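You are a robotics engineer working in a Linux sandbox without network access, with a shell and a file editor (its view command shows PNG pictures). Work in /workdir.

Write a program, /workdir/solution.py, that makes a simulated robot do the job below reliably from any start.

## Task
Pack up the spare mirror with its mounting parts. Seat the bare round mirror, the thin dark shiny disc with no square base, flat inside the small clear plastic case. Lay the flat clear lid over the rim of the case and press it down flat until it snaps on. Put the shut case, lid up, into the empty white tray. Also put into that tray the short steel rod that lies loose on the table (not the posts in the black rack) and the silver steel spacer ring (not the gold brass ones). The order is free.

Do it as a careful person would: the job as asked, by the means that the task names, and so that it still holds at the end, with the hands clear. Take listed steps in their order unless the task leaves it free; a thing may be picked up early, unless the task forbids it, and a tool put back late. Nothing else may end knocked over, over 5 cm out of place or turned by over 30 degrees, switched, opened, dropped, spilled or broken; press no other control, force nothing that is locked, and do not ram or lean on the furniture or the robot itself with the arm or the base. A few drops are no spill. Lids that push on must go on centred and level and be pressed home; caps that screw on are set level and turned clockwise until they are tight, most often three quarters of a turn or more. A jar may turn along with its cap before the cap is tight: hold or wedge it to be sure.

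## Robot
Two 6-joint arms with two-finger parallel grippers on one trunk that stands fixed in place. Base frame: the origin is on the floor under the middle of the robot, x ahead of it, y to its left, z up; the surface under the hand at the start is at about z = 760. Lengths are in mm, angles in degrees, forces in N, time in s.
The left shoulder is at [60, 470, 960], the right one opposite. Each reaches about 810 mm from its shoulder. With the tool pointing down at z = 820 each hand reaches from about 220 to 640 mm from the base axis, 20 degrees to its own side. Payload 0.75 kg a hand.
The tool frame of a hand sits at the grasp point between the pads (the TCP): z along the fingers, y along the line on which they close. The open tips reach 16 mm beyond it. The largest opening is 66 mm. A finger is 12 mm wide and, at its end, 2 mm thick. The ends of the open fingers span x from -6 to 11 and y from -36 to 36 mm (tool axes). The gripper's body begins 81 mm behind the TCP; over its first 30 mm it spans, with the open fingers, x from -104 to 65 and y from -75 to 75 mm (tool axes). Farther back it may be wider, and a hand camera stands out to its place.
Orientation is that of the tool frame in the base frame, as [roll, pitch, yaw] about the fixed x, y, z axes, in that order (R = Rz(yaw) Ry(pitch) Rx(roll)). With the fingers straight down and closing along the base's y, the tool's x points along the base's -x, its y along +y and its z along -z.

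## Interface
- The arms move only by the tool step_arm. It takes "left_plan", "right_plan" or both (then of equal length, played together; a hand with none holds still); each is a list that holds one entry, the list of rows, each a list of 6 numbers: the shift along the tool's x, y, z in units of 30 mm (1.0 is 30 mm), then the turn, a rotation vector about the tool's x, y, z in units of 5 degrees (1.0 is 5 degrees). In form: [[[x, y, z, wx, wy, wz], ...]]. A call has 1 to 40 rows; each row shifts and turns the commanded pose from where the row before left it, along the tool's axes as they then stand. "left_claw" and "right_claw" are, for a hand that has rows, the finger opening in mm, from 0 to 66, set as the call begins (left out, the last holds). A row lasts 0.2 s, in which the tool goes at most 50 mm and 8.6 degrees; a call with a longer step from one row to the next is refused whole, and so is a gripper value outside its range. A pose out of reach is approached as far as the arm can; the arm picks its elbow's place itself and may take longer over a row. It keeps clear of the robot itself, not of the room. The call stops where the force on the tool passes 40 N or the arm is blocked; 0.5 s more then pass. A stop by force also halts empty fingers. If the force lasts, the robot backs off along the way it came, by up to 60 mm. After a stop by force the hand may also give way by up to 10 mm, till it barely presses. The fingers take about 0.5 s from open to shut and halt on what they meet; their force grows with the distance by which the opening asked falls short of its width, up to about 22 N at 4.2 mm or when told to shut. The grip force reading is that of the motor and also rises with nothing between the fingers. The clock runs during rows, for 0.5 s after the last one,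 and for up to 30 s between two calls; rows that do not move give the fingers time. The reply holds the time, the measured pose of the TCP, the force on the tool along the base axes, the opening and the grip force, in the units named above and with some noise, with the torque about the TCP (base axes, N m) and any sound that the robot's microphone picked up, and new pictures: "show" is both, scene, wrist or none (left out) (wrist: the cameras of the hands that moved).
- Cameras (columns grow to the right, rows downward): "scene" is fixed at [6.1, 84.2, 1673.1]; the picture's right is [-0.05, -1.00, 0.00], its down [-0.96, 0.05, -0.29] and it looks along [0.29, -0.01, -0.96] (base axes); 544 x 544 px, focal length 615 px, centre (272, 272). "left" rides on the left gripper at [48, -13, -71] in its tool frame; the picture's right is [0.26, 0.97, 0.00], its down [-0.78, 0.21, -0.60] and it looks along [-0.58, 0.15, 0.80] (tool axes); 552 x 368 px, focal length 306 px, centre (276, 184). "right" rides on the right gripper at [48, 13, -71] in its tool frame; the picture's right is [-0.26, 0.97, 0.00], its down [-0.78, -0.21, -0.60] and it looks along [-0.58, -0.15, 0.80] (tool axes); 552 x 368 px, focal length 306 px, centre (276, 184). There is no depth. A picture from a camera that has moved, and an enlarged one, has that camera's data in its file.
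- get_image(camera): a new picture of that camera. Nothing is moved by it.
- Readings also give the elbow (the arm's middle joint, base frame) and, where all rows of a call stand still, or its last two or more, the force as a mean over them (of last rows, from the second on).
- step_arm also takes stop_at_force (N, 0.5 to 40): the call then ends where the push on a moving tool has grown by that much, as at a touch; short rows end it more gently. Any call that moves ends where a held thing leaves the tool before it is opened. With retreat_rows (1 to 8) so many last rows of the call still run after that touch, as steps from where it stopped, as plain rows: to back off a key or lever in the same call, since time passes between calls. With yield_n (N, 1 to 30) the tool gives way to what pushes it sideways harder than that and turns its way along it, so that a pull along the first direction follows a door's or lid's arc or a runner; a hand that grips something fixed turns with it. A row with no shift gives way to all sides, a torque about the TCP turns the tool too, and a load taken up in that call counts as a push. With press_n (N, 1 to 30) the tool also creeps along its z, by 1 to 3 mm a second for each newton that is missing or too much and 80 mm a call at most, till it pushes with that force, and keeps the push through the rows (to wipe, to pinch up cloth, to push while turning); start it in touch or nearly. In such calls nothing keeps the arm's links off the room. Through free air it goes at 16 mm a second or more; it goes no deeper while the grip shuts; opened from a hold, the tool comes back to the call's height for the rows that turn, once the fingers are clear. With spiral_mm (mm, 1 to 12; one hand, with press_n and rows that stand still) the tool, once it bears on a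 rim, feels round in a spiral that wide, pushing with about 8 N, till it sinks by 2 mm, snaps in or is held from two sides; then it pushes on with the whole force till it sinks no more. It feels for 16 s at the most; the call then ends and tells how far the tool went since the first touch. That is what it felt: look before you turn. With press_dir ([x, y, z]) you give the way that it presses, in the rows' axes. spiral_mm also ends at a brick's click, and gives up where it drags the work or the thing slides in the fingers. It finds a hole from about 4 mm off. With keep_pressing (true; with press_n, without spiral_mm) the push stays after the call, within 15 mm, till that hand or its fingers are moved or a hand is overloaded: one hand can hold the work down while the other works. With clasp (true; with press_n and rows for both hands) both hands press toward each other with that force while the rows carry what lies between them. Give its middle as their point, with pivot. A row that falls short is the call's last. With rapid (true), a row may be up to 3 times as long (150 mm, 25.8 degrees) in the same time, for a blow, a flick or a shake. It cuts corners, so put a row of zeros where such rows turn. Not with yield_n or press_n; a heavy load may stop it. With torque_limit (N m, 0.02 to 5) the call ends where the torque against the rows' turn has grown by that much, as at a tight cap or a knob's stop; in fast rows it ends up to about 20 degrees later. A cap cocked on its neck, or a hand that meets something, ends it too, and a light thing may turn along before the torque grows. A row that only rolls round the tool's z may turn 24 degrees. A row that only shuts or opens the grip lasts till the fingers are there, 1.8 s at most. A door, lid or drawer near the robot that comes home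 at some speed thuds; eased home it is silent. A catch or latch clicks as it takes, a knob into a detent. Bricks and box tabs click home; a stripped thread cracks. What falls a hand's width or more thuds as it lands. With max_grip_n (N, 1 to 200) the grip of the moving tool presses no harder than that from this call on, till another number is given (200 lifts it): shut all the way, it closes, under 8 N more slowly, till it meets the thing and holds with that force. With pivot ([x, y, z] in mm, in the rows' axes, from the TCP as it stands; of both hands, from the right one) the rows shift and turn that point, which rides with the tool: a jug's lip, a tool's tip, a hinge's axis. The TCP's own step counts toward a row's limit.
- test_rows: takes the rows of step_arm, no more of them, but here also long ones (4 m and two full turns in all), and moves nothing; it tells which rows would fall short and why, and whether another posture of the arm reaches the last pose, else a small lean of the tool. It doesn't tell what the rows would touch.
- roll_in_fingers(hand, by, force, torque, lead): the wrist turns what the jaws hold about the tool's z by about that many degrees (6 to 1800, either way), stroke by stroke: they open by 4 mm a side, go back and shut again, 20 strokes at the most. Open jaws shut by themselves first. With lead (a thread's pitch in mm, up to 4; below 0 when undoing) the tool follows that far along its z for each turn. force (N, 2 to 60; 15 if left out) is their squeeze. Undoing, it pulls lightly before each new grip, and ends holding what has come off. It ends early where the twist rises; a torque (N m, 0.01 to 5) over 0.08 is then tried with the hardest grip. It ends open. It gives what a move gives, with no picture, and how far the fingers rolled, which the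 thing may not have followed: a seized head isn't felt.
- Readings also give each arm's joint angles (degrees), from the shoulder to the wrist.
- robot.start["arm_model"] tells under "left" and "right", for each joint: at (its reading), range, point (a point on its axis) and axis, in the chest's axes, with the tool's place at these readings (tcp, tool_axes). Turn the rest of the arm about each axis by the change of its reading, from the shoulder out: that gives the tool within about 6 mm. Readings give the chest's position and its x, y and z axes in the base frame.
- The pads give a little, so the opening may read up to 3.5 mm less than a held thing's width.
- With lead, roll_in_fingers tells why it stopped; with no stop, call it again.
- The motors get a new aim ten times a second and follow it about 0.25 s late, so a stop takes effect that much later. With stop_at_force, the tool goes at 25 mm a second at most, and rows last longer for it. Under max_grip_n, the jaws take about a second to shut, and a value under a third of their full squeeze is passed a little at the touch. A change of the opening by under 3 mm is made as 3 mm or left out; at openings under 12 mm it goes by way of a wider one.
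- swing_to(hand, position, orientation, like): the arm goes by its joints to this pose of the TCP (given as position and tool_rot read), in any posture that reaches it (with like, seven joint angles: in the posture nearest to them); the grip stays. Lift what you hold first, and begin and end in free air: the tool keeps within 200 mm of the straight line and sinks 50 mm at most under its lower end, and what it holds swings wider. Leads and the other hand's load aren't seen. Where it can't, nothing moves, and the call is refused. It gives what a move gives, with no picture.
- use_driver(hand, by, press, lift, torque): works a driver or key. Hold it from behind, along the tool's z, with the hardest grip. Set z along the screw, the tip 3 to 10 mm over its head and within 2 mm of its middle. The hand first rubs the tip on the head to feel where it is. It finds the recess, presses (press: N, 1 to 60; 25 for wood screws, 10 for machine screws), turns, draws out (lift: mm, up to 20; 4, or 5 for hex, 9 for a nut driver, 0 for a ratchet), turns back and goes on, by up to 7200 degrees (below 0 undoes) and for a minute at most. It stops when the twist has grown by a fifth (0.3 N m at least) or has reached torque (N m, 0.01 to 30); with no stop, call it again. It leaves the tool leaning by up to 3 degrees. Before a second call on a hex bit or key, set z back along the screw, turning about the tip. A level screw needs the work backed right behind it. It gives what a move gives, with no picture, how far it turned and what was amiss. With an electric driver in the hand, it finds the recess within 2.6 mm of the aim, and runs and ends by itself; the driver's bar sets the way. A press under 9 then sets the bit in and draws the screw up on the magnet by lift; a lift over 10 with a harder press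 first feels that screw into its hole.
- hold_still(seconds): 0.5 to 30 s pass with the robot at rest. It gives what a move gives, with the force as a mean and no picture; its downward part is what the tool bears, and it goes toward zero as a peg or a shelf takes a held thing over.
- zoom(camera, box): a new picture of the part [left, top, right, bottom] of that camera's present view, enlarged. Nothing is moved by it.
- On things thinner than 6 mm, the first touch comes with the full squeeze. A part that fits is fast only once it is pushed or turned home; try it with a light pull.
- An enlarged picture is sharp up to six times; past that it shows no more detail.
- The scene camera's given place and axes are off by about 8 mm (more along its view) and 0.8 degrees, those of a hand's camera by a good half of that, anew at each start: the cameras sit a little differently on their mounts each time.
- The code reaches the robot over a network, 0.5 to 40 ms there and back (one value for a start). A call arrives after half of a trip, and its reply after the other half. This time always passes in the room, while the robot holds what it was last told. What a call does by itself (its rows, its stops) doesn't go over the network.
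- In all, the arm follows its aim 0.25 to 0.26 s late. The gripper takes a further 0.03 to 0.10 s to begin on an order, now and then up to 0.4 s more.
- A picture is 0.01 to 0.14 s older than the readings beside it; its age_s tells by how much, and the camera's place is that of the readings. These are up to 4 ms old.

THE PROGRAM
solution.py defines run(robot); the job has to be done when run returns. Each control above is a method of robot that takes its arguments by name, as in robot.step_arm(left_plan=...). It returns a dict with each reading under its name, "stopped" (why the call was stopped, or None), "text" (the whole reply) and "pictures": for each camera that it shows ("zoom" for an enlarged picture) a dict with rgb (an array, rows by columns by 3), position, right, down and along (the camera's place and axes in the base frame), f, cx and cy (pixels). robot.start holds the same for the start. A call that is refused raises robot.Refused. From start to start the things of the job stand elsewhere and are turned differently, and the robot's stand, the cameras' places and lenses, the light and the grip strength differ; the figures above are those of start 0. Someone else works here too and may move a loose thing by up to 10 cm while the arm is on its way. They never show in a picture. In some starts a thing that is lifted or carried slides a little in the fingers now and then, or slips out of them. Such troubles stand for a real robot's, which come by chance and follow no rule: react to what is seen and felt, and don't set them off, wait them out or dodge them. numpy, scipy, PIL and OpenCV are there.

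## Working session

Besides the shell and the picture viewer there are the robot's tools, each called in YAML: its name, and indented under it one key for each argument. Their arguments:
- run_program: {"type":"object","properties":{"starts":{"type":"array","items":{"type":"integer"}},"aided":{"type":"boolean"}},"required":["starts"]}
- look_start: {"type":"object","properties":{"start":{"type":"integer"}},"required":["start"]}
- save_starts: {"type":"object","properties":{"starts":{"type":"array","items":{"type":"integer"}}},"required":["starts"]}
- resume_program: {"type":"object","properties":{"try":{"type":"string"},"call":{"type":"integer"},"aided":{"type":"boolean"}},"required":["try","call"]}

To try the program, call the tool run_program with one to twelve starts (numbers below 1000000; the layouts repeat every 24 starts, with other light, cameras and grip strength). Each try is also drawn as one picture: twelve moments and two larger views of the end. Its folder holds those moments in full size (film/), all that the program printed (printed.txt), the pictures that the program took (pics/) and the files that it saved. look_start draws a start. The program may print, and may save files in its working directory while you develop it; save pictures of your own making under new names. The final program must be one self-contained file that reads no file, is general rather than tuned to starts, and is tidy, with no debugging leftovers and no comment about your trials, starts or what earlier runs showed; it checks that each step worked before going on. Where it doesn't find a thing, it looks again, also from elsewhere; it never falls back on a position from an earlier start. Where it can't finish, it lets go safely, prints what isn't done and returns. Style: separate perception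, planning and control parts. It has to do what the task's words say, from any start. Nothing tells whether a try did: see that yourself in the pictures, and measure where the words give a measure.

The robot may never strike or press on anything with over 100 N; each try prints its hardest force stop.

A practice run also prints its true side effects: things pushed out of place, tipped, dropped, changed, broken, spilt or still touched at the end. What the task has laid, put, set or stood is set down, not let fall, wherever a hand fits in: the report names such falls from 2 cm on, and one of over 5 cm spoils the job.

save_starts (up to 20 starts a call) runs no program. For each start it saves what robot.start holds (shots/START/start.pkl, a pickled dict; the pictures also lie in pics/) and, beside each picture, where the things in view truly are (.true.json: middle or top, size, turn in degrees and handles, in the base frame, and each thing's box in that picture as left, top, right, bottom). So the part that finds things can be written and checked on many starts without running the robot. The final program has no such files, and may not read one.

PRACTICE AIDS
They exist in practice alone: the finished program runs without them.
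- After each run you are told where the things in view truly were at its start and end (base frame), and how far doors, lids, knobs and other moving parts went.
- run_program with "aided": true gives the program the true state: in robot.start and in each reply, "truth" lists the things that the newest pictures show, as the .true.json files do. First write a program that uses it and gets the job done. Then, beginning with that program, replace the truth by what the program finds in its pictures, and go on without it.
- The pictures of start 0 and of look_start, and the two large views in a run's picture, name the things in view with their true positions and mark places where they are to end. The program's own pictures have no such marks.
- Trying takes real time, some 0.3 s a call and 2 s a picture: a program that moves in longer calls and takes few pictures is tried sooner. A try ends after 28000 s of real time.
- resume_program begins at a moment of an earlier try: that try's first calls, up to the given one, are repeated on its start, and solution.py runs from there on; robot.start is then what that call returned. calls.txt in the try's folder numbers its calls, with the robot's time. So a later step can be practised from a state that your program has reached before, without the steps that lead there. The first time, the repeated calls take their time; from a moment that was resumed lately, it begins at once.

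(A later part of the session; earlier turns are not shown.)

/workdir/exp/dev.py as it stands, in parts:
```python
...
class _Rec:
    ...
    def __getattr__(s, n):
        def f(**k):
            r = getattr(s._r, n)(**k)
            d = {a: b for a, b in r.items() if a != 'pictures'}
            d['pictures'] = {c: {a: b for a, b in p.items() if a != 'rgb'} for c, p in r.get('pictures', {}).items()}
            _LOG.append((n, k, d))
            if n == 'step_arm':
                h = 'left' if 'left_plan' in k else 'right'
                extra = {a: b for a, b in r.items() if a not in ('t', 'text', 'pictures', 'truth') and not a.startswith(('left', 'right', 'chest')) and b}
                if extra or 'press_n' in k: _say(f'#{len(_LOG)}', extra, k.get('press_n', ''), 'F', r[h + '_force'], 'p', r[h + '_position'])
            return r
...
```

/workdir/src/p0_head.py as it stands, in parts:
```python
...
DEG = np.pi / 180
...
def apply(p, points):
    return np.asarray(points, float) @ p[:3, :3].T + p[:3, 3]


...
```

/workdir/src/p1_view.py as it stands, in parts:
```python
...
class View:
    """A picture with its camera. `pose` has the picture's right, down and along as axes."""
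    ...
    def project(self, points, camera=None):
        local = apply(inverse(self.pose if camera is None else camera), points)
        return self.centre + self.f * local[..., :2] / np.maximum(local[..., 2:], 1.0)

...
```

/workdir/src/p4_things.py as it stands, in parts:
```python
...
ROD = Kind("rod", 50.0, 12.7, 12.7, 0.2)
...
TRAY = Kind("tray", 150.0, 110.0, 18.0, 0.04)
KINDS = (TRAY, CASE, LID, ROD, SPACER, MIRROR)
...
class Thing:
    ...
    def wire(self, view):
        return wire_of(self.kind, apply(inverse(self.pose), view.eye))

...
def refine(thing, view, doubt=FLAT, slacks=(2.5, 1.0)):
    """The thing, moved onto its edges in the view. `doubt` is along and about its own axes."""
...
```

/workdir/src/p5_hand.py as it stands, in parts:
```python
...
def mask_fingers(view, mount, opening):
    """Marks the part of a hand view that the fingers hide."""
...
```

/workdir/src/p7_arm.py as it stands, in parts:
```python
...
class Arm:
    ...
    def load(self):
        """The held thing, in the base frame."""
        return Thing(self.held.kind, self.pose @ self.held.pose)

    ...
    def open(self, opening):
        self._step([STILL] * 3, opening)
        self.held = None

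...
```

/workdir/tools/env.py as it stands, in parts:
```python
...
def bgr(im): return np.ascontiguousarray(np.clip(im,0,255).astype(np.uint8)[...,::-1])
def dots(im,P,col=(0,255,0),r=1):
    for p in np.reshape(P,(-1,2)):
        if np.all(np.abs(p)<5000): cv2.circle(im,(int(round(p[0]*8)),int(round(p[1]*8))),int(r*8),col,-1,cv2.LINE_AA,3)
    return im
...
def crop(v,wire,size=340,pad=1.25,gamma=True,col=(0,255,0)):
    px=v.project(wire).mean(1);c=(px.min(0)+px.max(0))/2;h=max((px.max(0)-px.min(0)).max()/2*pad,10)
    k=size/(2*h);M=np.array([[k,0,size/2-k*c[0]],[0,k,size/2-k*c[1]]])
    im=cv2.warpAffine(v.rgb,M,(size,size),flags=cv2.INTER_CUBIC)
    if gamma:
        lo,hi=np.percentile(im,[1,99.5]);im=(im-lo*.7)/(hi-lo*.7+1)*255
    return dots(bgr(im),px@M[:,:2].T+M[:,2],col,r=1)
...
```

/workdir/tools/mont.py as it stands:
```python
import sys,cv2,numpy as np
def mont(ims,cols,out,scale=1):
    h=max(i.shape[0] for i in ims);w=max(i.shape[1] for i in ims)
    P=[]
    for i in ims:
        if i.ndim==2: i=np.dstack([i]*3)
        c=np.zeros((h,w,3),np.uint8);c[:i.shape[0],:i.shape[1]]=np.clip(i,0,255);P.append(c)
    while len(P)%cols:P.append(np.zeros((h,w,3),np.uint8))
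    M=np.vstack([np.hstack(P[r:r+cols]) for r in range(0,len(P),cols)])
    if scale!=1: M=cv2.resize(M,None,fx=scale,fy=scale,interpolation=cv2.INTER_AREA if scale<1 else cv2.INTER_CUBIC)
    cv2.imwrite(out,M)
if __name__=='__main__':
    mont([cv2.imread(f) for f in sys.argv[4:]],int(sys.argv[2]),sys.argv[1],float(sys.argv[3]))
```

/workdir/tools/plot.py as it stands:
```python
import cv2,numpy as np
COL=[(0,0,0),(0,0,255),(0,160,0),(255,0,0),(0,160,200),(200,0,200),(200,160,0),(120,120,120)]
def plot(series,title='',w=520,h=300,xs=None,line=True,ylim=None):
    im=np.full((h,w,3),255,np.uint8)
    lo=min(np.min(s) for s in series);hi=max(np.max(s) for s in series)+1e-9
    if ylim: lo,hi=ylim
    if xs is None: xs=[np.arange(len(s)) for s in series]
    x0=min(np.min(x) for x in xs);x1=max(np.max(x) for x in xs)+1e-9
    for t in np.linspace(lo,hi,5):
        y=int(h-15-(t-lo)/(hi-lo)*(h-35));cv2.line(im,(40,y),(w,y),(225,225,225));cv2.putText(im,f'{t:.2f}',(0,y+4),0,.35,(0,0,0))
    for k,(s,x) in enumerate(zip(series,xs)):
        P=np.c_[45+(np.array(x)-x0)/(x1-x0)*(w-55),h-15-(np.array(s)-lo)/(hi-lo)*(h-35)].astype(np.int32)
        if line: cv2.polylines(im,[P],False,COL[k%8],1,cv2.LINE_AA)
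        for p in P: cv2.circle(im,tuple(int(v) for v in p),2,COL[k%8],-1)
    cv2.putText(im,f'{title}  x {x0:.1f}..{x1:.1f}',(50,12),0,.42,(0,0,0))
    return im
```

run_program:
  starts: [0]

```text
start 0: the program ran to its end; ended at 789 s after 382 calls; force stops 1, the hardest at 40 N; side effects: none; picture: runs/012_start0/film.png
truly, at the start (base frame, mm): round mirror middle [259.0, -66.0, 763.0], turned -166.0 degrees; edge case top [337.0, 15.0, 764.0], turned -5.0 degrees; clear optics case middle [337.0, 15.0, 771.0], turned -5.0 degrees; drying tray top [353.0, 292.0, 761.0], turned -178.0 degrees; steel post middle [357.0, 162.0, 766.0], turned 91.0 degrees; drying tray middle [353.0, 292.0, 769.0], turned -178.0 degrees; steel spacer middle [225.0, 101.0, 765.0], turned -66.0 degrees; lid middle [535.0, 385.0, 943.0], turned -90.0 degrees; long optical post middle [510.0, -20.0, 803.0], turned -90.0 degrees; optics case lid middle [350.0, -140.0, 763.0], turned -90.0 degrees; short optical post middle [510.0, -60.0, 791.0], turned -90.0 degrees; deionised water bottle middle [535.0, 385.0, 854.0], turned -90.0 degrees; post rack middle [510.0, -80.0, 773.0], turned -90.0 degrees; lab beaker middle [535.0, 290.0, 807.0], turned -90.0 degrees; thumbscrew middle [508.0, 87.0, 775.0], turned -90.0 degrees; lid middle [520.0, 210.0, 810.0], turned -90.0 degrees
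truly, at the end (base frame, mm): round mirror middle [280.0, 6.0, 767.0], turned -152.0 degrees; edge case top [277.0, -3.0, 764.0], turned -1.0 degrees; clear optics case middle [277.0, -3.0, 771.0], turned -1.0 degrees; drying tray top [359.0, 293.0, 761.0], turned -177.0 degrees; steel post middle [326.0, 264.0, 770.0], turned 93.0 degrees; drying tray middle [359.0, 293.0, 769.0], turned -177.0 degrees; steel spacer middle [322.0, 308.0, 769.0], turned -112.0 degrees; lid middle [535.0, 385.0, 943.0], turned -90.0 degrees; deionised water bottle middle [535.0, 385.0, 854.0], turned -90.0 degrees; waveplate lever middle [564.0, -429.0, 854.0], turned to -0.0 degrees (shut 0.0, open 46.0); cured mirror middle [483.0, -400.0, 768.0], turned -98.0 degrees; hex key middle [485.0, -540.0, 762.0], turned -90.0 degrees; upper mirror knob middle [517.0, -232.0, 862.0], turned to 0.0 degrees (shut 0.0, open 120.0); filter wheel middle [584.0, -618.0, 845.0], turned to 0.0 degrees (shut 0.0, open 270.0); lab beaker middle [535.0, 290.0, 807.0], turned -90.0 degrees; beam shutter middle [560.0, -692.0, 865.0], slid to 0.0 (shut 0.0, open 25.0)
truly, parts that move: upper mirror knob turns from 0 (shut) to 120 (open) degrees: 0 at the start, 0 to 0 on the way, 0 at the end; lower mirror knob turns from 0 (shut) to 120 (open) degrees: 0 at the start, 0 to 0 on the way, 0 at the end; waveplate lever turns from 0 (shut) to 46 (open) degrees: -0 at the start, -0 to -0 on the way, -0 at the end; filter wheel turns from 0 (shut) to 270 (open) degrees: 0 at the start, 0 to 0 on the way, 0 at the end; beam shutter slides from 0 (shut) to 25 (open) mm: 0 at the start, 0 to 0 on the way, 0 at the end
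and (342.7,273.6,800.9 y2.3 t0.6) w11.5 held (0.2,0.0,-0.2 y0.0 t0.1) 
    #359 {'stops so far': '1, the hardest at 40 N'}  F [2.4, -2.4, 4.9] p [328.8, 267.7, 781.9]
    #360 {'stops so far': '1, the hardest at 40 N'}  F [-10.8, 6.4, 15.3] p [330.7, 266.8, 778.9]
    #361 {'stops so far': '1, the hardest at 40 N'}  F [2.3, 1.2, 25.3] p [331.5, 266.0, 778.5]
    #362 {'stops so far': '1, the hardest at 40 N'}  F [3.0, 0.8, 28.5] p [331.8, 265.6, 778.4]
    #362 lowered, off [ 1.8 -1.1  1.9 -0.2 -0.4  0.1] F [ 3.   0.8 28.5]
    #363 {'stops so far': '1, the hardest at 40 N'}  F [-1.2, -0.2, 23.6] p [331.5, 262.3, 779.0]
    #364 {'stops so far': '1, the hardest at 40 N'}  F [-2.9, 1.4, -11.0] p [330.3, 265.5, 816.1]
    #365 {'stops so far': '1, the hardest at 40 N'}  F [-2.4, 1.2, -9.8] p [330.6, 265.3, 816.4]
    #365 l sees rod: NO hand (337.4,273.8,801.6 y3.3 t0.4) w21.3  
    #366 {'stops so far': '1, the hardest at 40 N'}  F [10.5, -9.0, -6.6] p [297.9, 265.7, 836.6]
    #367 {'stops so far': '1, the hardest at 40 N'}  F [11.0, -8.5, -6.9] p [297.5, 265.8, 836.8]
    #367 l sees rod: NO hand (304.0,273.5,822.0 y3.7 t0.4) w21.3  
    #368 {'stops so far': '1, the hardest at 40 N'}  F [-10.7, 7.6, 0.2] p [313.0, 267.7, 830.9]
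    #369 {'stops so far': '1, the hardest at 40 N'}  F [-7.1, 5.0, 1.5] p [313.4, 267.8, 830.9]
    #369 l sees rod: NO hand (319.9,274.5,816.0 y28.3 t0.8) w21.3  
the rod is not where it was
    #370 {'stops so far': '1, the hardest at 40 N'}  F [-1.0, 1.4, -10.4] p [312.9, 268.7, 917.1]
    #371 {'stops so far': '1, the hardest at 40 N'}  F [0.4, -0.8, -11.2] p [291.1, 496.9, 1016.4]
    #378 spot tray: (368.7,300.7,760.2 y3.1 t0.0) s0.93
    #378 spot case: (294.0,4.5,760.0 y179.9 t0.0) s0.93
    #378 spot lid: NO
    #378 spot rod: (338.6,272.0,761.7 y3.7 t0.0) s0.85
    #378 spot spacer ring: (335.2,316.1,761.6 y-42.1 t0.0) s0.97
    #378 spot mirror: NO
    #379 {'stops so far': '1, the hardest at 40 N'}  F [-7.9, 21.4, -1.3] p [249.7, 7.5, 873.1]
    #380 {'stops so far': '1, the hardest at 40 N'}  F [-7.1, 21.0, -1.1] p [249.7, 7.2, 873.4]
    #380 spot lid: (526.6,-23.0,760.0 y90.6 t0.0) s0.85
    #380 spot mirror: (292.8,13.2,763.9 y14.7 t0.0) s1.00
    #381 {'stops so far': '1, the hardest at 40 N'}  F [-0.7, 3.0, -9.3] p [248.8, 7.8, 911.6]
    #382 {'stops so far': '1, the hardest at 40 N'}  F [-10.4, -2.0, -7.7] p [291.7, 497.1, 1008.8]
the lid is not snapped on; the case is not in the tray
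calls 382 pics 167 cpu 90
```

```bash
cd /workdir; sed -i "s/if a not in ('t', 'text', 'pictures', 'truth')/if a not in ('t', 'text', 'pictures', 'truth', 'stops so far')/" exp/dev.py; grep -v "stops so far': '1, the hardest at 40 N'}  F" runs/012_start0/printed.txt | cut -c1-220 | head -130
```

```text
    #10 spot tray: (360.4,299.7,760.0 y2.7 t0.0) s0.94
    #10 spot case: (350.9,22.7,760.0 y175.3 t0.0) s1.00
    #10 spot lid: (364.4,-132.1,760.0 y90.2 t0.0) s1.00
    #10 spot rod: (369.9,169.9,760.0 y0.9 t0.0) s1.00
    #10 spot spacer ring: (238.4,108.2,760.0 y0.0 t0.0) s1.00
    #10 spot mirror: (273.4,-58.8,760.0 y0.0 t0.0) s0.98
#10 PLAN case -> None left cost 0.7
    #14 l sees case: (350.9,22.8,760.0 y175.4 t0.0) moved 0.1 s0.99 v1.00 hand (336.7,24.0,802.1 y-4.7 t0.1) w66.1  
    #16 l sees case: (350.8,22.8,760.0 y175.3 t0.0) moved 0.1 s0.96 v1.00 hand (349.4,23.9,783.8 y-4.7 t0.6) w66.1  
    #17 lowered, off [ 1.3  0.  -0.6  0.1  0.2  0. ] F [-2.4  3.2  5. ]
    #18 grip w49.7
    #23 lowered, off [-0.5 -0.4  0.2 -0.   0.1  0.2] F [-10.7  21.3   4. ]
    #26 l sees case: (289.8,-0.4,760.0 y-179.7 t0.0) moved 0.3 s0.98 v1.00 hand (277.9,-0.0,805.4 y0.2 t0.5) w59.5  
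#26 PLAN mirror -> case right cost 3.6
    #32 r sees mirror: (272.8,-59.0,760.0 y0.0 t0.0) moved 0.6 s0.90 v1.00 hand (273.3,-65.6,804.0 y75.1 t0.7) w42.0  
    #34 r sees mirror: (272.9,-58.8,759.9 y0.0 t0.0) moved 0.2 s0.92 v1.00 hand (273.4,-59.5,769.9 y74.6 t0.1) w42.0  
    #35 lowered, off [ 0.4  1.7 -0.8  0.1  0.2  0.2] F [-4.5 -7.8  4.3]
    #36 grip w24.1
    #39 r sees case: (289.6,-0.5,760.0 y179.7 t0.0) moved 0.2 s0.99 v0.65 hand (290.8,1.7,797.8 y90.4 t0.3) w24.1 held (-2.5,0.0,-0.4 y-75.3 t0.3) 
    #41 lowered, off [-0.7 -0.8  0.  -0.4  0.1 -0.2] F [-3.3 -9.   7.8]
    #44 r sees mirror: (289.6,0.1,764.0 y14.4 t0.0) moved 1.6 s0.99 v1.00 hand (288.0,-1.5,805.5 y90.1 t0.2) w33.2  
#44 PLAN lid -> case right cost 0.9
    #46 r sees lid: (364.4,-132.2,760.0 y90.0 t0.0) moved 0.1 s0.99 v1.00 hand (362.7,-151.5,808.1 y90.1 t0.7) w66.1  
    #48 r sees lid: (364.3,-132.2,760.0 y90.2 t0.0) moved 0.1 s0.89 v1.00 hand (364.7,-139.6,771.0 y90.2 t0.1) w66.1  
    #49 lowered, off [-0.2  0.3 -0.8 -0.2 -0.  -0.2] F [ 1.2 -1.2  9.4]
    #50 grip w51.4
    #53 r sees case: NO hand (284.4,-2.6,794.4 y-0.8 t0.4) w51.4 held (6.6,-0.4,-0.7 y0.6 t1.6) 
    #55 r sees case: (290.2,0.5,760.0 y-179.7 t0.0) moved 1.1 s0.96 v0.79 hand (249.3,-2.2,794.0 y-0.7 t0.6) w51.4 held (6.9,-0.1,-0.2 y-0.2 t0.2) 
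    #57 r sees case: (291.8,0.4,760.0 y-179.8 t0.0) moved 1.6 s0.95 v0.87 hand (282.8,1.6,785.1 y0.2 t0.3) w51.4 held (7.1,-0.1,-0.3 y-0.1 t0.2) 
    #59 r sees case: (290.5,0.1,760.0 y-178.2 t0.0) moved 1.4 s0.85 v0.90 hand (285.6,-1.6,784.9 y0.3 t0.1) w51.4 held (6.6,-0.2,-0.5 y0.2 t0.7) 
    #61 r sees case: (289.9,0.6,760.0 y-179.8 t0.0) moved 0.8 s0.93 v1.00 hand (283.8,0.7,785.5 y1.9 t0.7) w51.4 held (6.8,-0.6,-1.2 y1.0 t1.8) 
    #63 r sees case: (290.0,0.5,760.0 y-180.0 t0.0) moved 0.2 s0.97 v0.90 hand (283.4,1.7,787.3 y-0.8 t1.9) w51.4 held (6.2,-0.5,-0.9 y1.0 t2.3) 
    #66 lowered, off [ 0.7  1.8  1.3  0.5 -0.1 -0.3] F [4.2 9.4 9.1]
    #69 r sees lid: NO hand (271.2,-1.6,806.4 y-1.2 t2.6) w64.4  
    #71 r sees lid: (293.1,1.6,778.0 y-0.6 t0.0) moved 2.5 s0.99 v1.00 hand (235.9,-1.0,826.4 y-1.2 t2.5) w64.4  
    #75 lowered, off [ 1.3  1.3  2.7  0.4 -0.2 -0.1] F [ 6.7 12.4 13.9]
    #76 {} 6 F [7.3, 13.0, 11.5] p [287.0, -11.3, 805.3]
    #77 {} 12 F [-2.0, -5.1, 15.8] p [286.8, -11.2, 805.3]
    #78 {} 18 F [-1.3, -2.0, 21.0] p [287.5, -9.7, 804.7]
    #79 {'heard': 'snap'} 24 F [-1.4, -2.8, 28.5] p [288.2, -8.5, 804.0]
    #80 {} 30 F [2.1, 3.3, 35.7] p [289.1, -6.2, 804.1]
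    #84 r sees lid: NO hand (280.7,2.4,806.5 y-1.0 t0.3) w66.1  
    #86 r sees lid: (292.4,4.0,778.0 y-0.3 t0.0) moved 2.5 s0.96 v1.00 hand (246.4,2.6,826.5 y-1.1 t0.2) w66.1  
the lid did not snap on
    #95 spot tray: (363.3,299.8,760.1 y2.7 t0.0) s0.94
    #95 spot case: (294.0,4.5,760.0 y179.9 t0.0) s0.93
    #95 spot lid: NO
    #95 spot rod: (369.9,169.9,760.0 y0.9 t0.0) s0.99
    #95 spot spacer ring: (238.4,108.3,760.0 y0.0 t0.0) s1.00
    #95 spot mirror: NO
    #97 spot lid: (526.8,-22.8,760.0 y-89.2 t0.0) s0.83
    #97 spot mirror: (293.0,13.1,764.0 y14.7 t0.0) s1.00
#97 PLAN spacer ring -> tray left cost 0.0
    #99 l sees spacer ring: (238.6,108.4,760.0 y0.0 t0.0) moved 0.2 s1.00 v1.00 hand (235.0,108.5,808.2 y0.1 t0.0) w42.0  
    #101 l sees spacer ring: (238.3,108.4,760.0 y0.0 t0.0) moved 0.3 s0.91 v1.00 hand (238.0,109.5,773.1 y-0.1 t0.0) w42.0  
    #102 lowered, off [ 0.1  1.1 -2.2  0.3  0.   0.4] F [-4.9 13.9  5.2]
    #103 grip w24.1
    #106 l sees tray: (362.7,299.8,760.1 y2.5 t0.0) moved 0.6 s0.89 v0.56 hand (330.6,311.1,801.4 y-42.1 t0.8) w24.1 held (-0.9,0.0,-1.0 y-0.3 t0.2) 
    #110 {'stopped': 'stopped in row 2 (left hand): the force on the tool passed its limit at 40 N (the readings are from after the stop); the commanded pose is now the measured one', 'stops so far': '1, the hardest at 4
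the left arm was stopped: stopped in row 2 (left hand): the force on the tool passed its limit at 40 N (the readings are from after the stop); the commanded pose is now the measured one
    #115 lowered, off [ 0.8 -0.7 -0.6 -0.1 -0.1  0.4] F [ 1.9 -4.2  9.9]
    #126 spot tray: (364.3,298.9,760.1 y2.8 t0.0) s0.94
    #126 spot case: (294.0,4.5,760.0 y179.9 t0.0) s0.93
    #126 spot lid: NO
    #126 spot rod: (369.9,169.9,760.0 y0.9 t0.0) s0.99
    #126 spot spacer ring: (239.1,108.0,760.0 y0.4 t0.0) s1.00
    #126 spot mirror: NO
    #128 spot lid: NO
    #128 spot mirror: (292.8,13.1,764.0 y14.7 t0.0) s1.00
    #132 spot lid: NO
    #134 spot lid: NO
    #138 spot lid: (239.4,11.7,760.0 y-89.3 t0.0) s0.85
#138 PLAN lid -> case right cost 6.6
    #142 r sees lid: NO hand (242.0,-12.8,796.8 y91.2 t1.8) w66.1  
    #144 r sees lid: NO hand (243.6,-48.3,816.7 y90.6 t1.7) w66.1  
    #146 r sees lid: NO hand (242.5,-28.7,814.8 y116.7 t2.0) w66.1  
the lid is not where it was
    #155 spot tray: (364.3,298.9,760.2 y2.8 t0.0) s0.94
    #155 spot case: (294.0,4.5,760.0 y179.9 t0.0) s0.93
    #155 spot lid: NO
    #155 spot rod: (369.9,169.9,760.0 y0.9 t0.0) s0.99
    #155 spot spacer ring: (239.1,108.0,759.9 y0.4 t0.0) s1.00
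    #155 spot mirror: NO
    #157 spot lid: NO
    #157 spot mirror: (293.3,13.2,764.0 y14.7 t0.0) s0.89
    #159 spot lid: NO
    #163 spot lid: NO
    #165 spot lid: NO
    #169 spot lid: (239.4,11.8,760.0 y-89.4 t0.0) s0.86
#169 PLAN lid -> case right cost 8.5
    #173 r sees lid: NO hand (241.6,-12.5,799.3 y91.0 t1.6) w66.1  
    #175 r sees lid: NO hand (243.3,-48.6,818.5 y90.6 t1.4) w66.1  
    #177 r sees lid: NO hand (243.0,-27.2,818.1 y115.8 t2.0) w66.1  
the lid is not where it was
    #186 spot tray: (364.3,298.9,760.2 y2.8 t0.0) s0.94
    #186 spot case: (294.0,4.5,760.0 y179.9 t0.0) s0.93
    #186 spot lid: NO
    #186 spot rod: (369.9,169.9,760.0 y0.9 t0.0) s0.99
    #186 spot spacer ring: (239.1,108.0,759.9 y0.4 t0.0) s1.00
    #186 spot mirror: NO
    #188 spot lid: NO
    #188 spot mirror: (293.4,13.1,763.9 y14.7 t0.0) s0.90
    #190 spot lid: NO
    #194 spot lid: NO
    #196 spot lid: NO
    #200 spot lid: (239.4,11.7,760.0 y-89.5 t0.0) s0.87
#200 PLAN lid -> case right cost 10.9
    #204 r sees lid: NO hand (240.4,-12.7,797.2 y91.0 t1.4) w66.1  
    #206 r sees lid: NO hand (241.2,-48.4,817.4 y90.9 t1.6) w66.1  
    #208 r sees lid: NO hand (240.5,-29.7,817.0 y115.5 t1.7) w66.1  
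the lid is not where it was
    #217 spot tray: (364.3,298.9,760.2 y2.8 t0.0) s0.94
    #217 spot case: (294.0,4.5,760.0 y179.9 t0.0) s0.93
    #217 spot lid: NO
    #217 spot rod: (369.9,169.9,760.0 y0.9 t0.0) s0.99
    #217 spot spacer ring: (239.1,108.0,759.9 y0.4 t0.0) s1.00
    #217 spot mirror: NO
    #219 spot lid: NO
    #219 spot mirror: (293.5,13.1,763.9 y14.7 t0.0) s0.91
    #221 spot lid: NO
    #225 spot lid: NO
    #227 spot lid: NO
    #231 spot lid: (239.4,11.9,760.0 y-89.5 t0.0) s0.85
#231 PLAN lid -> case right cost 13.3
    #235 r sees lid: NO hand (243.1,-12.4,799.2 y91.0 t1.4) w66.1  
    #237 r sees lid: NO hand (244.2,-49.0,818.4 y90.4 t1.5) w66.1  
    #239 r sees lid: NO hand (245.1,-27.6,818.4 y116.2 t1.8) w66.1  
the lid is not where it was
    #248 spot tray: (364.2,298.9,760.3 y2.8 t0.0) s0.94
    #248 spot case: (294.0,4.5,760.0 y179.9 t0.0) s0.93
```

View /workdir/runs/012_start0/film.png

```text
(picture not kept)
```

```bash
cd /workdir; cat >> tools/env.py <<'E'
KN={k.name:k for k in KINDS}
def load_run(name):
    """log of a try; adds to every logged call the files of its pictures"""
    d=glob.glob(f'/workdir/runs/{name}*')[0];L=pickle.load(open(d+'/log.pkl','rb'))
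    files=sorted(f for f in glob.glob(d+'/pics/*.png') if not f.split('/')[-1].startswith('000'));it=iter(files)
    for n,k,r in L['log']:
        for c,p in r['pictures'].items():
            p['file']=next(it);assert p['file'].endswith(c+'.png'),(p['file'],c)
    L['dir']=d
    return L
def get_view(L,e):
    p=L['log'][e['call']-1][2]['pictures'][e['side']]
    v=View({**p,'rgb':cv2.imread(p['file'])[...,::-1]});v.pose=e['pose'];mask_fingers(v,e['mount'],e['opening']);return v
E
cat > tools/see.py <<'E'
"""see.py run call... : overlays of the looks at these calls"""
exec(open('/workdir/tools/env.py').read())
L=load_run(sys.argv[1]);calls=[int(x) for x in sys.argv[2:]];ims=[];k=1.4 if len(calls)>1 else 2.6
for e in L['views']:
    if e['call'] in calls:
        v=get_view(L,e);im=bgr(cv2.resize(v.rgb,None,fx=k,fy=k,interpolation=cv2.INTER_CUBIC))
        def draw(t,col): dots(im,(v.project(apply(t.pose,t.wire(v))).mean(1)+.5)*k-.5,col,1.1)
        if 'kind' in e: draw(Thing(KN[e['kind']],e['thing']),(0,255,0) if e['ok'] else (0,0,255))
        if e.get('load'): draw(Thing(KN[e['load'][0]],e['load'][1]),(255,0,255))
        cv2.putText(im,f"#{e['call']} {e.get('kind')}",(5,18),0,0.6,(0,255,255),2);ims.append(im)
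mont(ims,min(2,len(ims)),'/workdir/v/a.png')
E
python3 tools/see.py 012_start0 53 55 57 59 61 69
```

```text
(no output)
```

View /workdir/v/a.png

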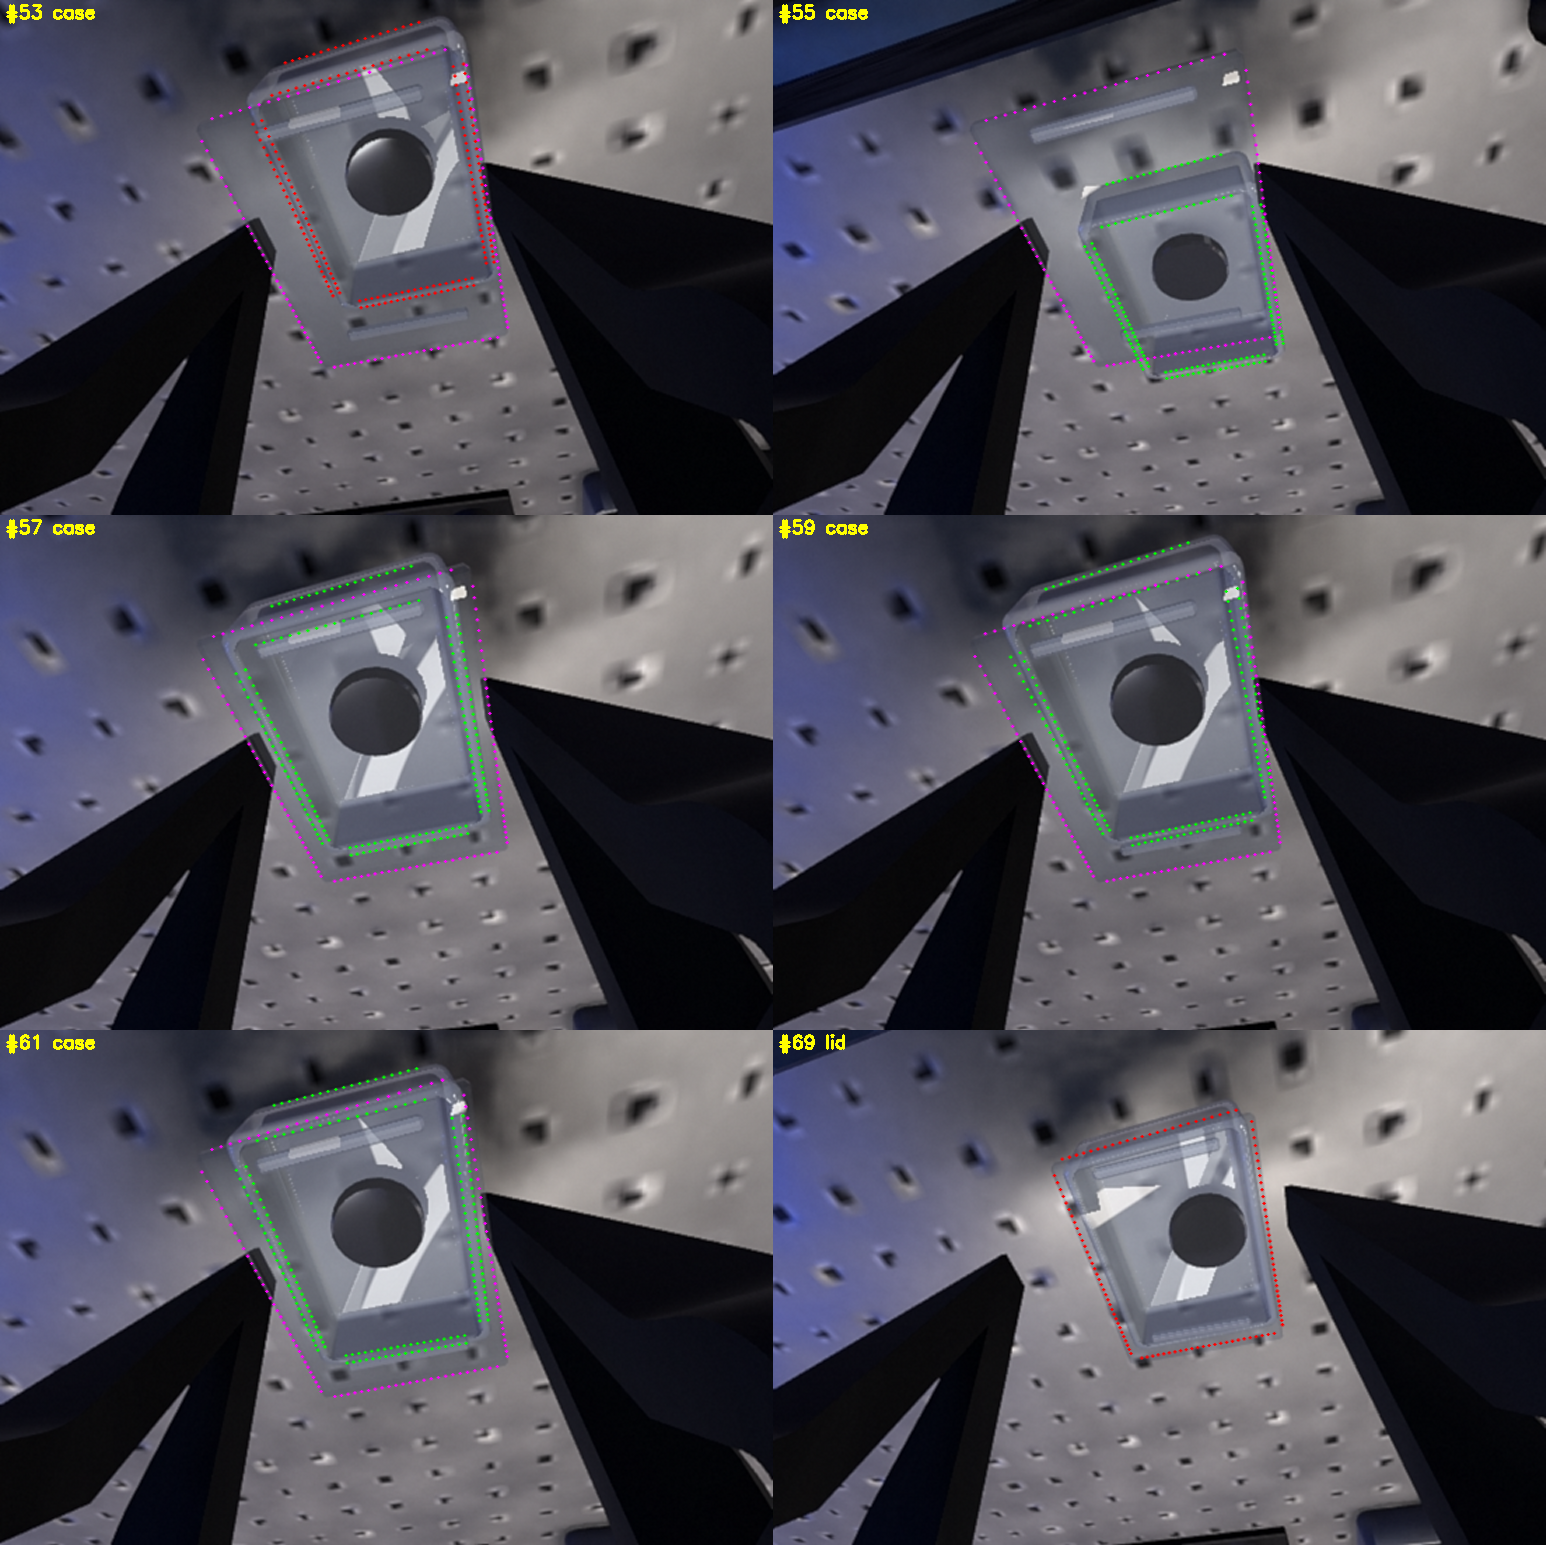

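```bash
cd /workdir; grep -n "sees tray\|sees rod\|sees spacer" runs/012_start0/printed.txt | cut -c1-150 | tail -14; python3 tools/see.py 012_start0 106 357 365 367
```

```text
55:    #101 l sees spacer ring: (238.3,108.4,760.0 y0.0 t0.0) moved 0.3 s0.91 v1.00 hand (238.0,109.5,773.1 y-0.1 t0.0) w42.0  
58:    #106 l sees tray: (362.7,299.8,760.1 y2.5 t0.0) moved 0.6 s0.89 v0.56 hand (330.6,311.1,801.4 y-42.1 t0.8) w24.1 held (-0.9,0.0,-1.0 y-0.3 t0.2
360:    #333 l sees spacer ring: (239.3,108.2,759.9 y0.4 t0.0) moved 0.3 s1.00 v1.00 hand (234.1,113.4,798.3 y0.3 t1.6) w41.3  
363:    #335 l sees spacer ring: (239.0,108.0,760.0 y0.4 t0.0) moved 0.4 s0.91 v1.00 hand (237.5,109.6,771.1 y0.5 t0.8) w41.3  
371:    #340 l sees tray: (363.7,298.9,760.4 y2.7 t0.0) moved 0.5 s0.88 v0.54 hand (333.3,310.1,801.9 y-42.1 t1.5) w24.1 held (-1.6,0.0,-2.6 y0.0 t0.3
378:    #345 l sees spacer ring: NO hand (329.8,316.3,807.5 y-42.6 t1.0) w33.9  
381:    #347 l sees spacer ring: NO hand (306.7,340.1,829.3 y-42.9 t1.4) w33.9  
384:    #349 l sees spacer ring: (333.8,315.6,761.9 y-42.5 t0.0) moved 3.0 s0.83 v0.94 hand (314.7,327.1,822.9 y-17.9 t0.3) w33.9  
388:    #351 l sees rod: (370.1,170.0,759.9 y1.0 t0.0) moved 0.2 s0.96 v1.00 hand (371.1,171.5,804.2 y1.0 t0.3) w29.7  
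391:    #353 l sees rod: (370.4,169.8,760.0 y1.0 t0.0) moved 0.3 s0.86 v1.00 hand (370.3,168.7,776.4 y1.4 t0.1) w29.7  
399:    #358 l sees tray: (368.8,301.1,760.1 y3.6 t0.0) moved 5.5 s0.88 v0.45 hand (342.7,273.6,800.9 y2.3 t0.6) w11.5 held (0.2,0.0,-0.2 y0.0 t0.1) 
408:    #365 l sees rod: NO hand (337.4,273.8,801.6 y3.3 t0.4) w21.3  
411:    #367 l sees rod: NO hand (304.0,273.5,822.0 y3.7 t0.4) w21.3  
414:    #369 l sees rod: NO hand (319.9,274.5,816.0 y28.3 t0.8) w21.3  
```

View /workdir/v/a.png

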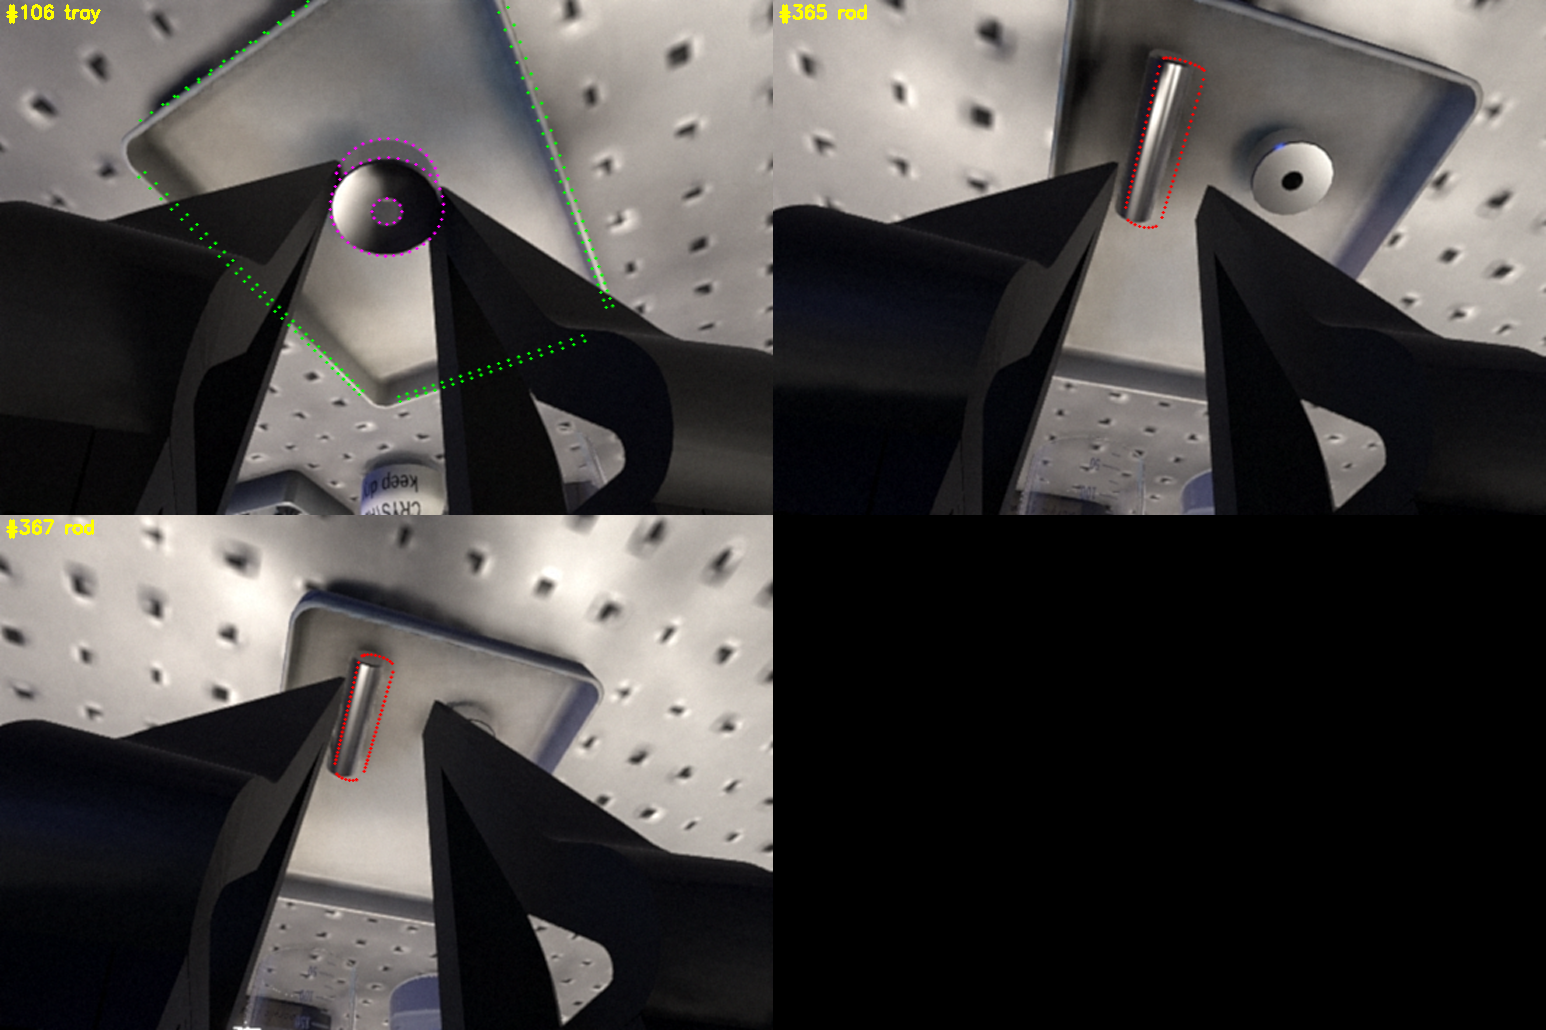

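```bash
cd /workdir; python3 - <<'E'
import json,glob
seen=set()
for n in range(0,24,3):
    for e in json.load(open(f'shots/{n}/pics/000_scene.true.json'))['things']:
        if 'tray' in e['name']: print(n,e)
E
cat > /tmp/t9.py <<'E'
exec(open('tools/env.py').read())
def mk(d):
    v=View.__new__(View);v.__dict__.update(d);return v
S=pickle.load(open('/tmp/set1.pkl','rb'));ims=[]
for i,(n,h,tag,v,T) in enumerate(S):
    if h!='s': continue
    v=mk(v);t=Thing(TRAY,T['tray']);f=refine(t,v)
    print(n,f.xy-t.xy,(f.yaw-t.yaw)/DEG,f.support, refine(Thing(ROD,T['rod']),v).xy-T['rod'][:2,3])
    ims.append(crop(v,apply(t.pose,t.wire(v)),520,1.2,False))
mont(ims[:6],3,'v/a.png')
E
python3 /tmp/t9.py
```

```text
0 {'name': 'drying tray', 'top': [353.0, 292.0, 761.0], 'size': [138.0, 98.0], 'yaw': -178.0}
0 {'name': 'drying tray', 'centre': [353.0, 292.0, 769.0], 'size': [150.0, 110.0, 18.0], 'yaw': -178.0, 'tilt': 0, 'foot_top_z': [760.0, 778.0], 'box': [90, 178, 165, 275]}
3 {'name': 'drying tray', 'top': [327.0, 306.0, 761.0], 'size': [138.0, 98.0], 'yaw': 64.0}
3 {'name': 'drying tray', 'centre': [327.0, 306.0, 769.0], 'size': [150.0, 110.0, 18.0], 'yaw': 64.0, 'tilt': 0, 'foot_top_z': [760.0, 778.0], 'box': [190, 138, 270, 227]}
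6 {'name': 'drying tray', 'top': [380.0, 182.0, 761.0], 'size': [138.0, 98.0], 'yaw': 168.0}
6 {'name': 'drying tray', 'centre': [380.0, 182.0, 769.0], 'size': [150.0, 110.0, 18.0], 'yaw': 168.0, 'tilt': 0, 'foot_top_z': [760.0, 778.0], 'box': [47, 306, 174, 435]}
6 {'name': 'screw tray', 'centre': [520.0, 100.0, 771.0], 'size': [110.0, 80.0, 22.0], 'yaw': -90.0, 'tilt': 0, 'foot_top_z': [760.0, 782.0], 'box': [34, 226, 120, 307]}
9 {'name': 'drying tray', 'top': [287.0, 187.0, 761.0], 'size': [138.0, 98.0], 'yaw': -39.0}
9 {'name': 'drying tray', 'centre': [287.0, 187.0, 769.0], 'size': [150.0, 110.0, 18.0], 'yaw': -39.0, 'tilt': 0, 'foot_top_z': [760.0, 778.0], 'box': [242, 416, 375, 524]}
9 {'name': 'screw tray', 'centre': [520.0, 100.0, 771.0], 'size': [110.0, 80.0, 22.0], 'yaw': -90.0, 'tilt': 0, 'foot_top_z': [760.0, 782.0], 'box': [78, 508, 152, 544]}
12 {'name': 'drying tray', 'top': [265.0, 345.0, 761.0], 'size': [138.0, 98.0], 'yaw': 5.0}
12 {'name': 'drying tray', 'centre': [265.0, 345.0, 769.0], 'size': [150.0, 110.0, 18.0], 'yaw': 5.0, 'tilt': 0, 'foot_top_z': [760.0, 778.0], 'box': [108, 208, 178, 295]}
12 {'name': 'screw tray', 'centre': [520.0, 150.0, 771.0], 'size': [110.0, 80.0, 22.0], 'yaw': -90.0, 'tilt': 0, 'foot_top_z': [760.0, 782.0], 'box': [225, 93, 287, 138]}
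15 {'name': 'drying tray', 'top': [312.0, 228.0, 761.0], 'size': [138.0, 98.0], 'yaw': -120.0}
15 {'name': 'drying tray', 'centre': [312.0, 228.0, 769.0], 'size': [150.0, 110.0, 18.0], 'yaw': -120.0, 'tilt': 0, 'foot_top_z': [760.0, 778.0], 'box': [145, 93, 260, 213]}
18 {'name': 'drying tray', 'top': [365.0, 279.0, 761.0], 'size': [138.0, 98.0], 'yaw': 98.0}
18 {'name': 'drying tray', 'centre': [365.0, 279.0, 769.0], 'size': [150.0, 110.0, 18.0], 'yaw': 98.0, 'tilt': 0, 'foot_top_z': [760.0, 778.0], 'box': [70, 282, 184, 390]}
21 {'name': 'drying tray', 'top': [360.0, 115.0, 761.0], 'size': [138.0, 98.0], 'yaw': 176.0}
21 {'name': 'drying tray', 'centre': [360.0, 115.0, 769.0], 'size': [150.0, 110.0, 18.0], 'yaw': 176.0, 'tilt': 0, 'foot_top_z': [760.0, 778.0], 'box': [172, 182, 307, 313]}
21 {'name': 'screw tray', 'centre': [520.0, 50.0, 771.0], 'size': [110.0, 80.0, 22.0], 'yaw': -90.0, 'tilt': 0, 'foot_top_z': [760.0, 782.0], 'box': [299, 137, 398, 222]}
3 [-0.46  0.28] -0.5762893743694 0.9075824 [ 0.   -1.33]
5 [-0.64 -1.9 ] -0.2995067402861755 1.0 [-0.34 -0.  ]
7 [-0.11  0.01] 0.04596047134166673 1.0 [0.02 0.11]
12 [ 1.83 -1.48] -0.8654698172877363 0.8726649 [-0.   -0.97]
13 [ 0.64 -1.36] -0.38020957385987453 0.9975804 [-0.01 -0.04]
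15 [-3.8   0.61] 0.9505051638716973 0.9671971 [-0.01  0.82]
21 [-2.43 -2.09] 0.42096976115140433 0.77556014 [-0.01 -0.06]
22 [ 0.94 -2.15] -0.43171868333400365 0.9228537 [-0.3   0.57]
```

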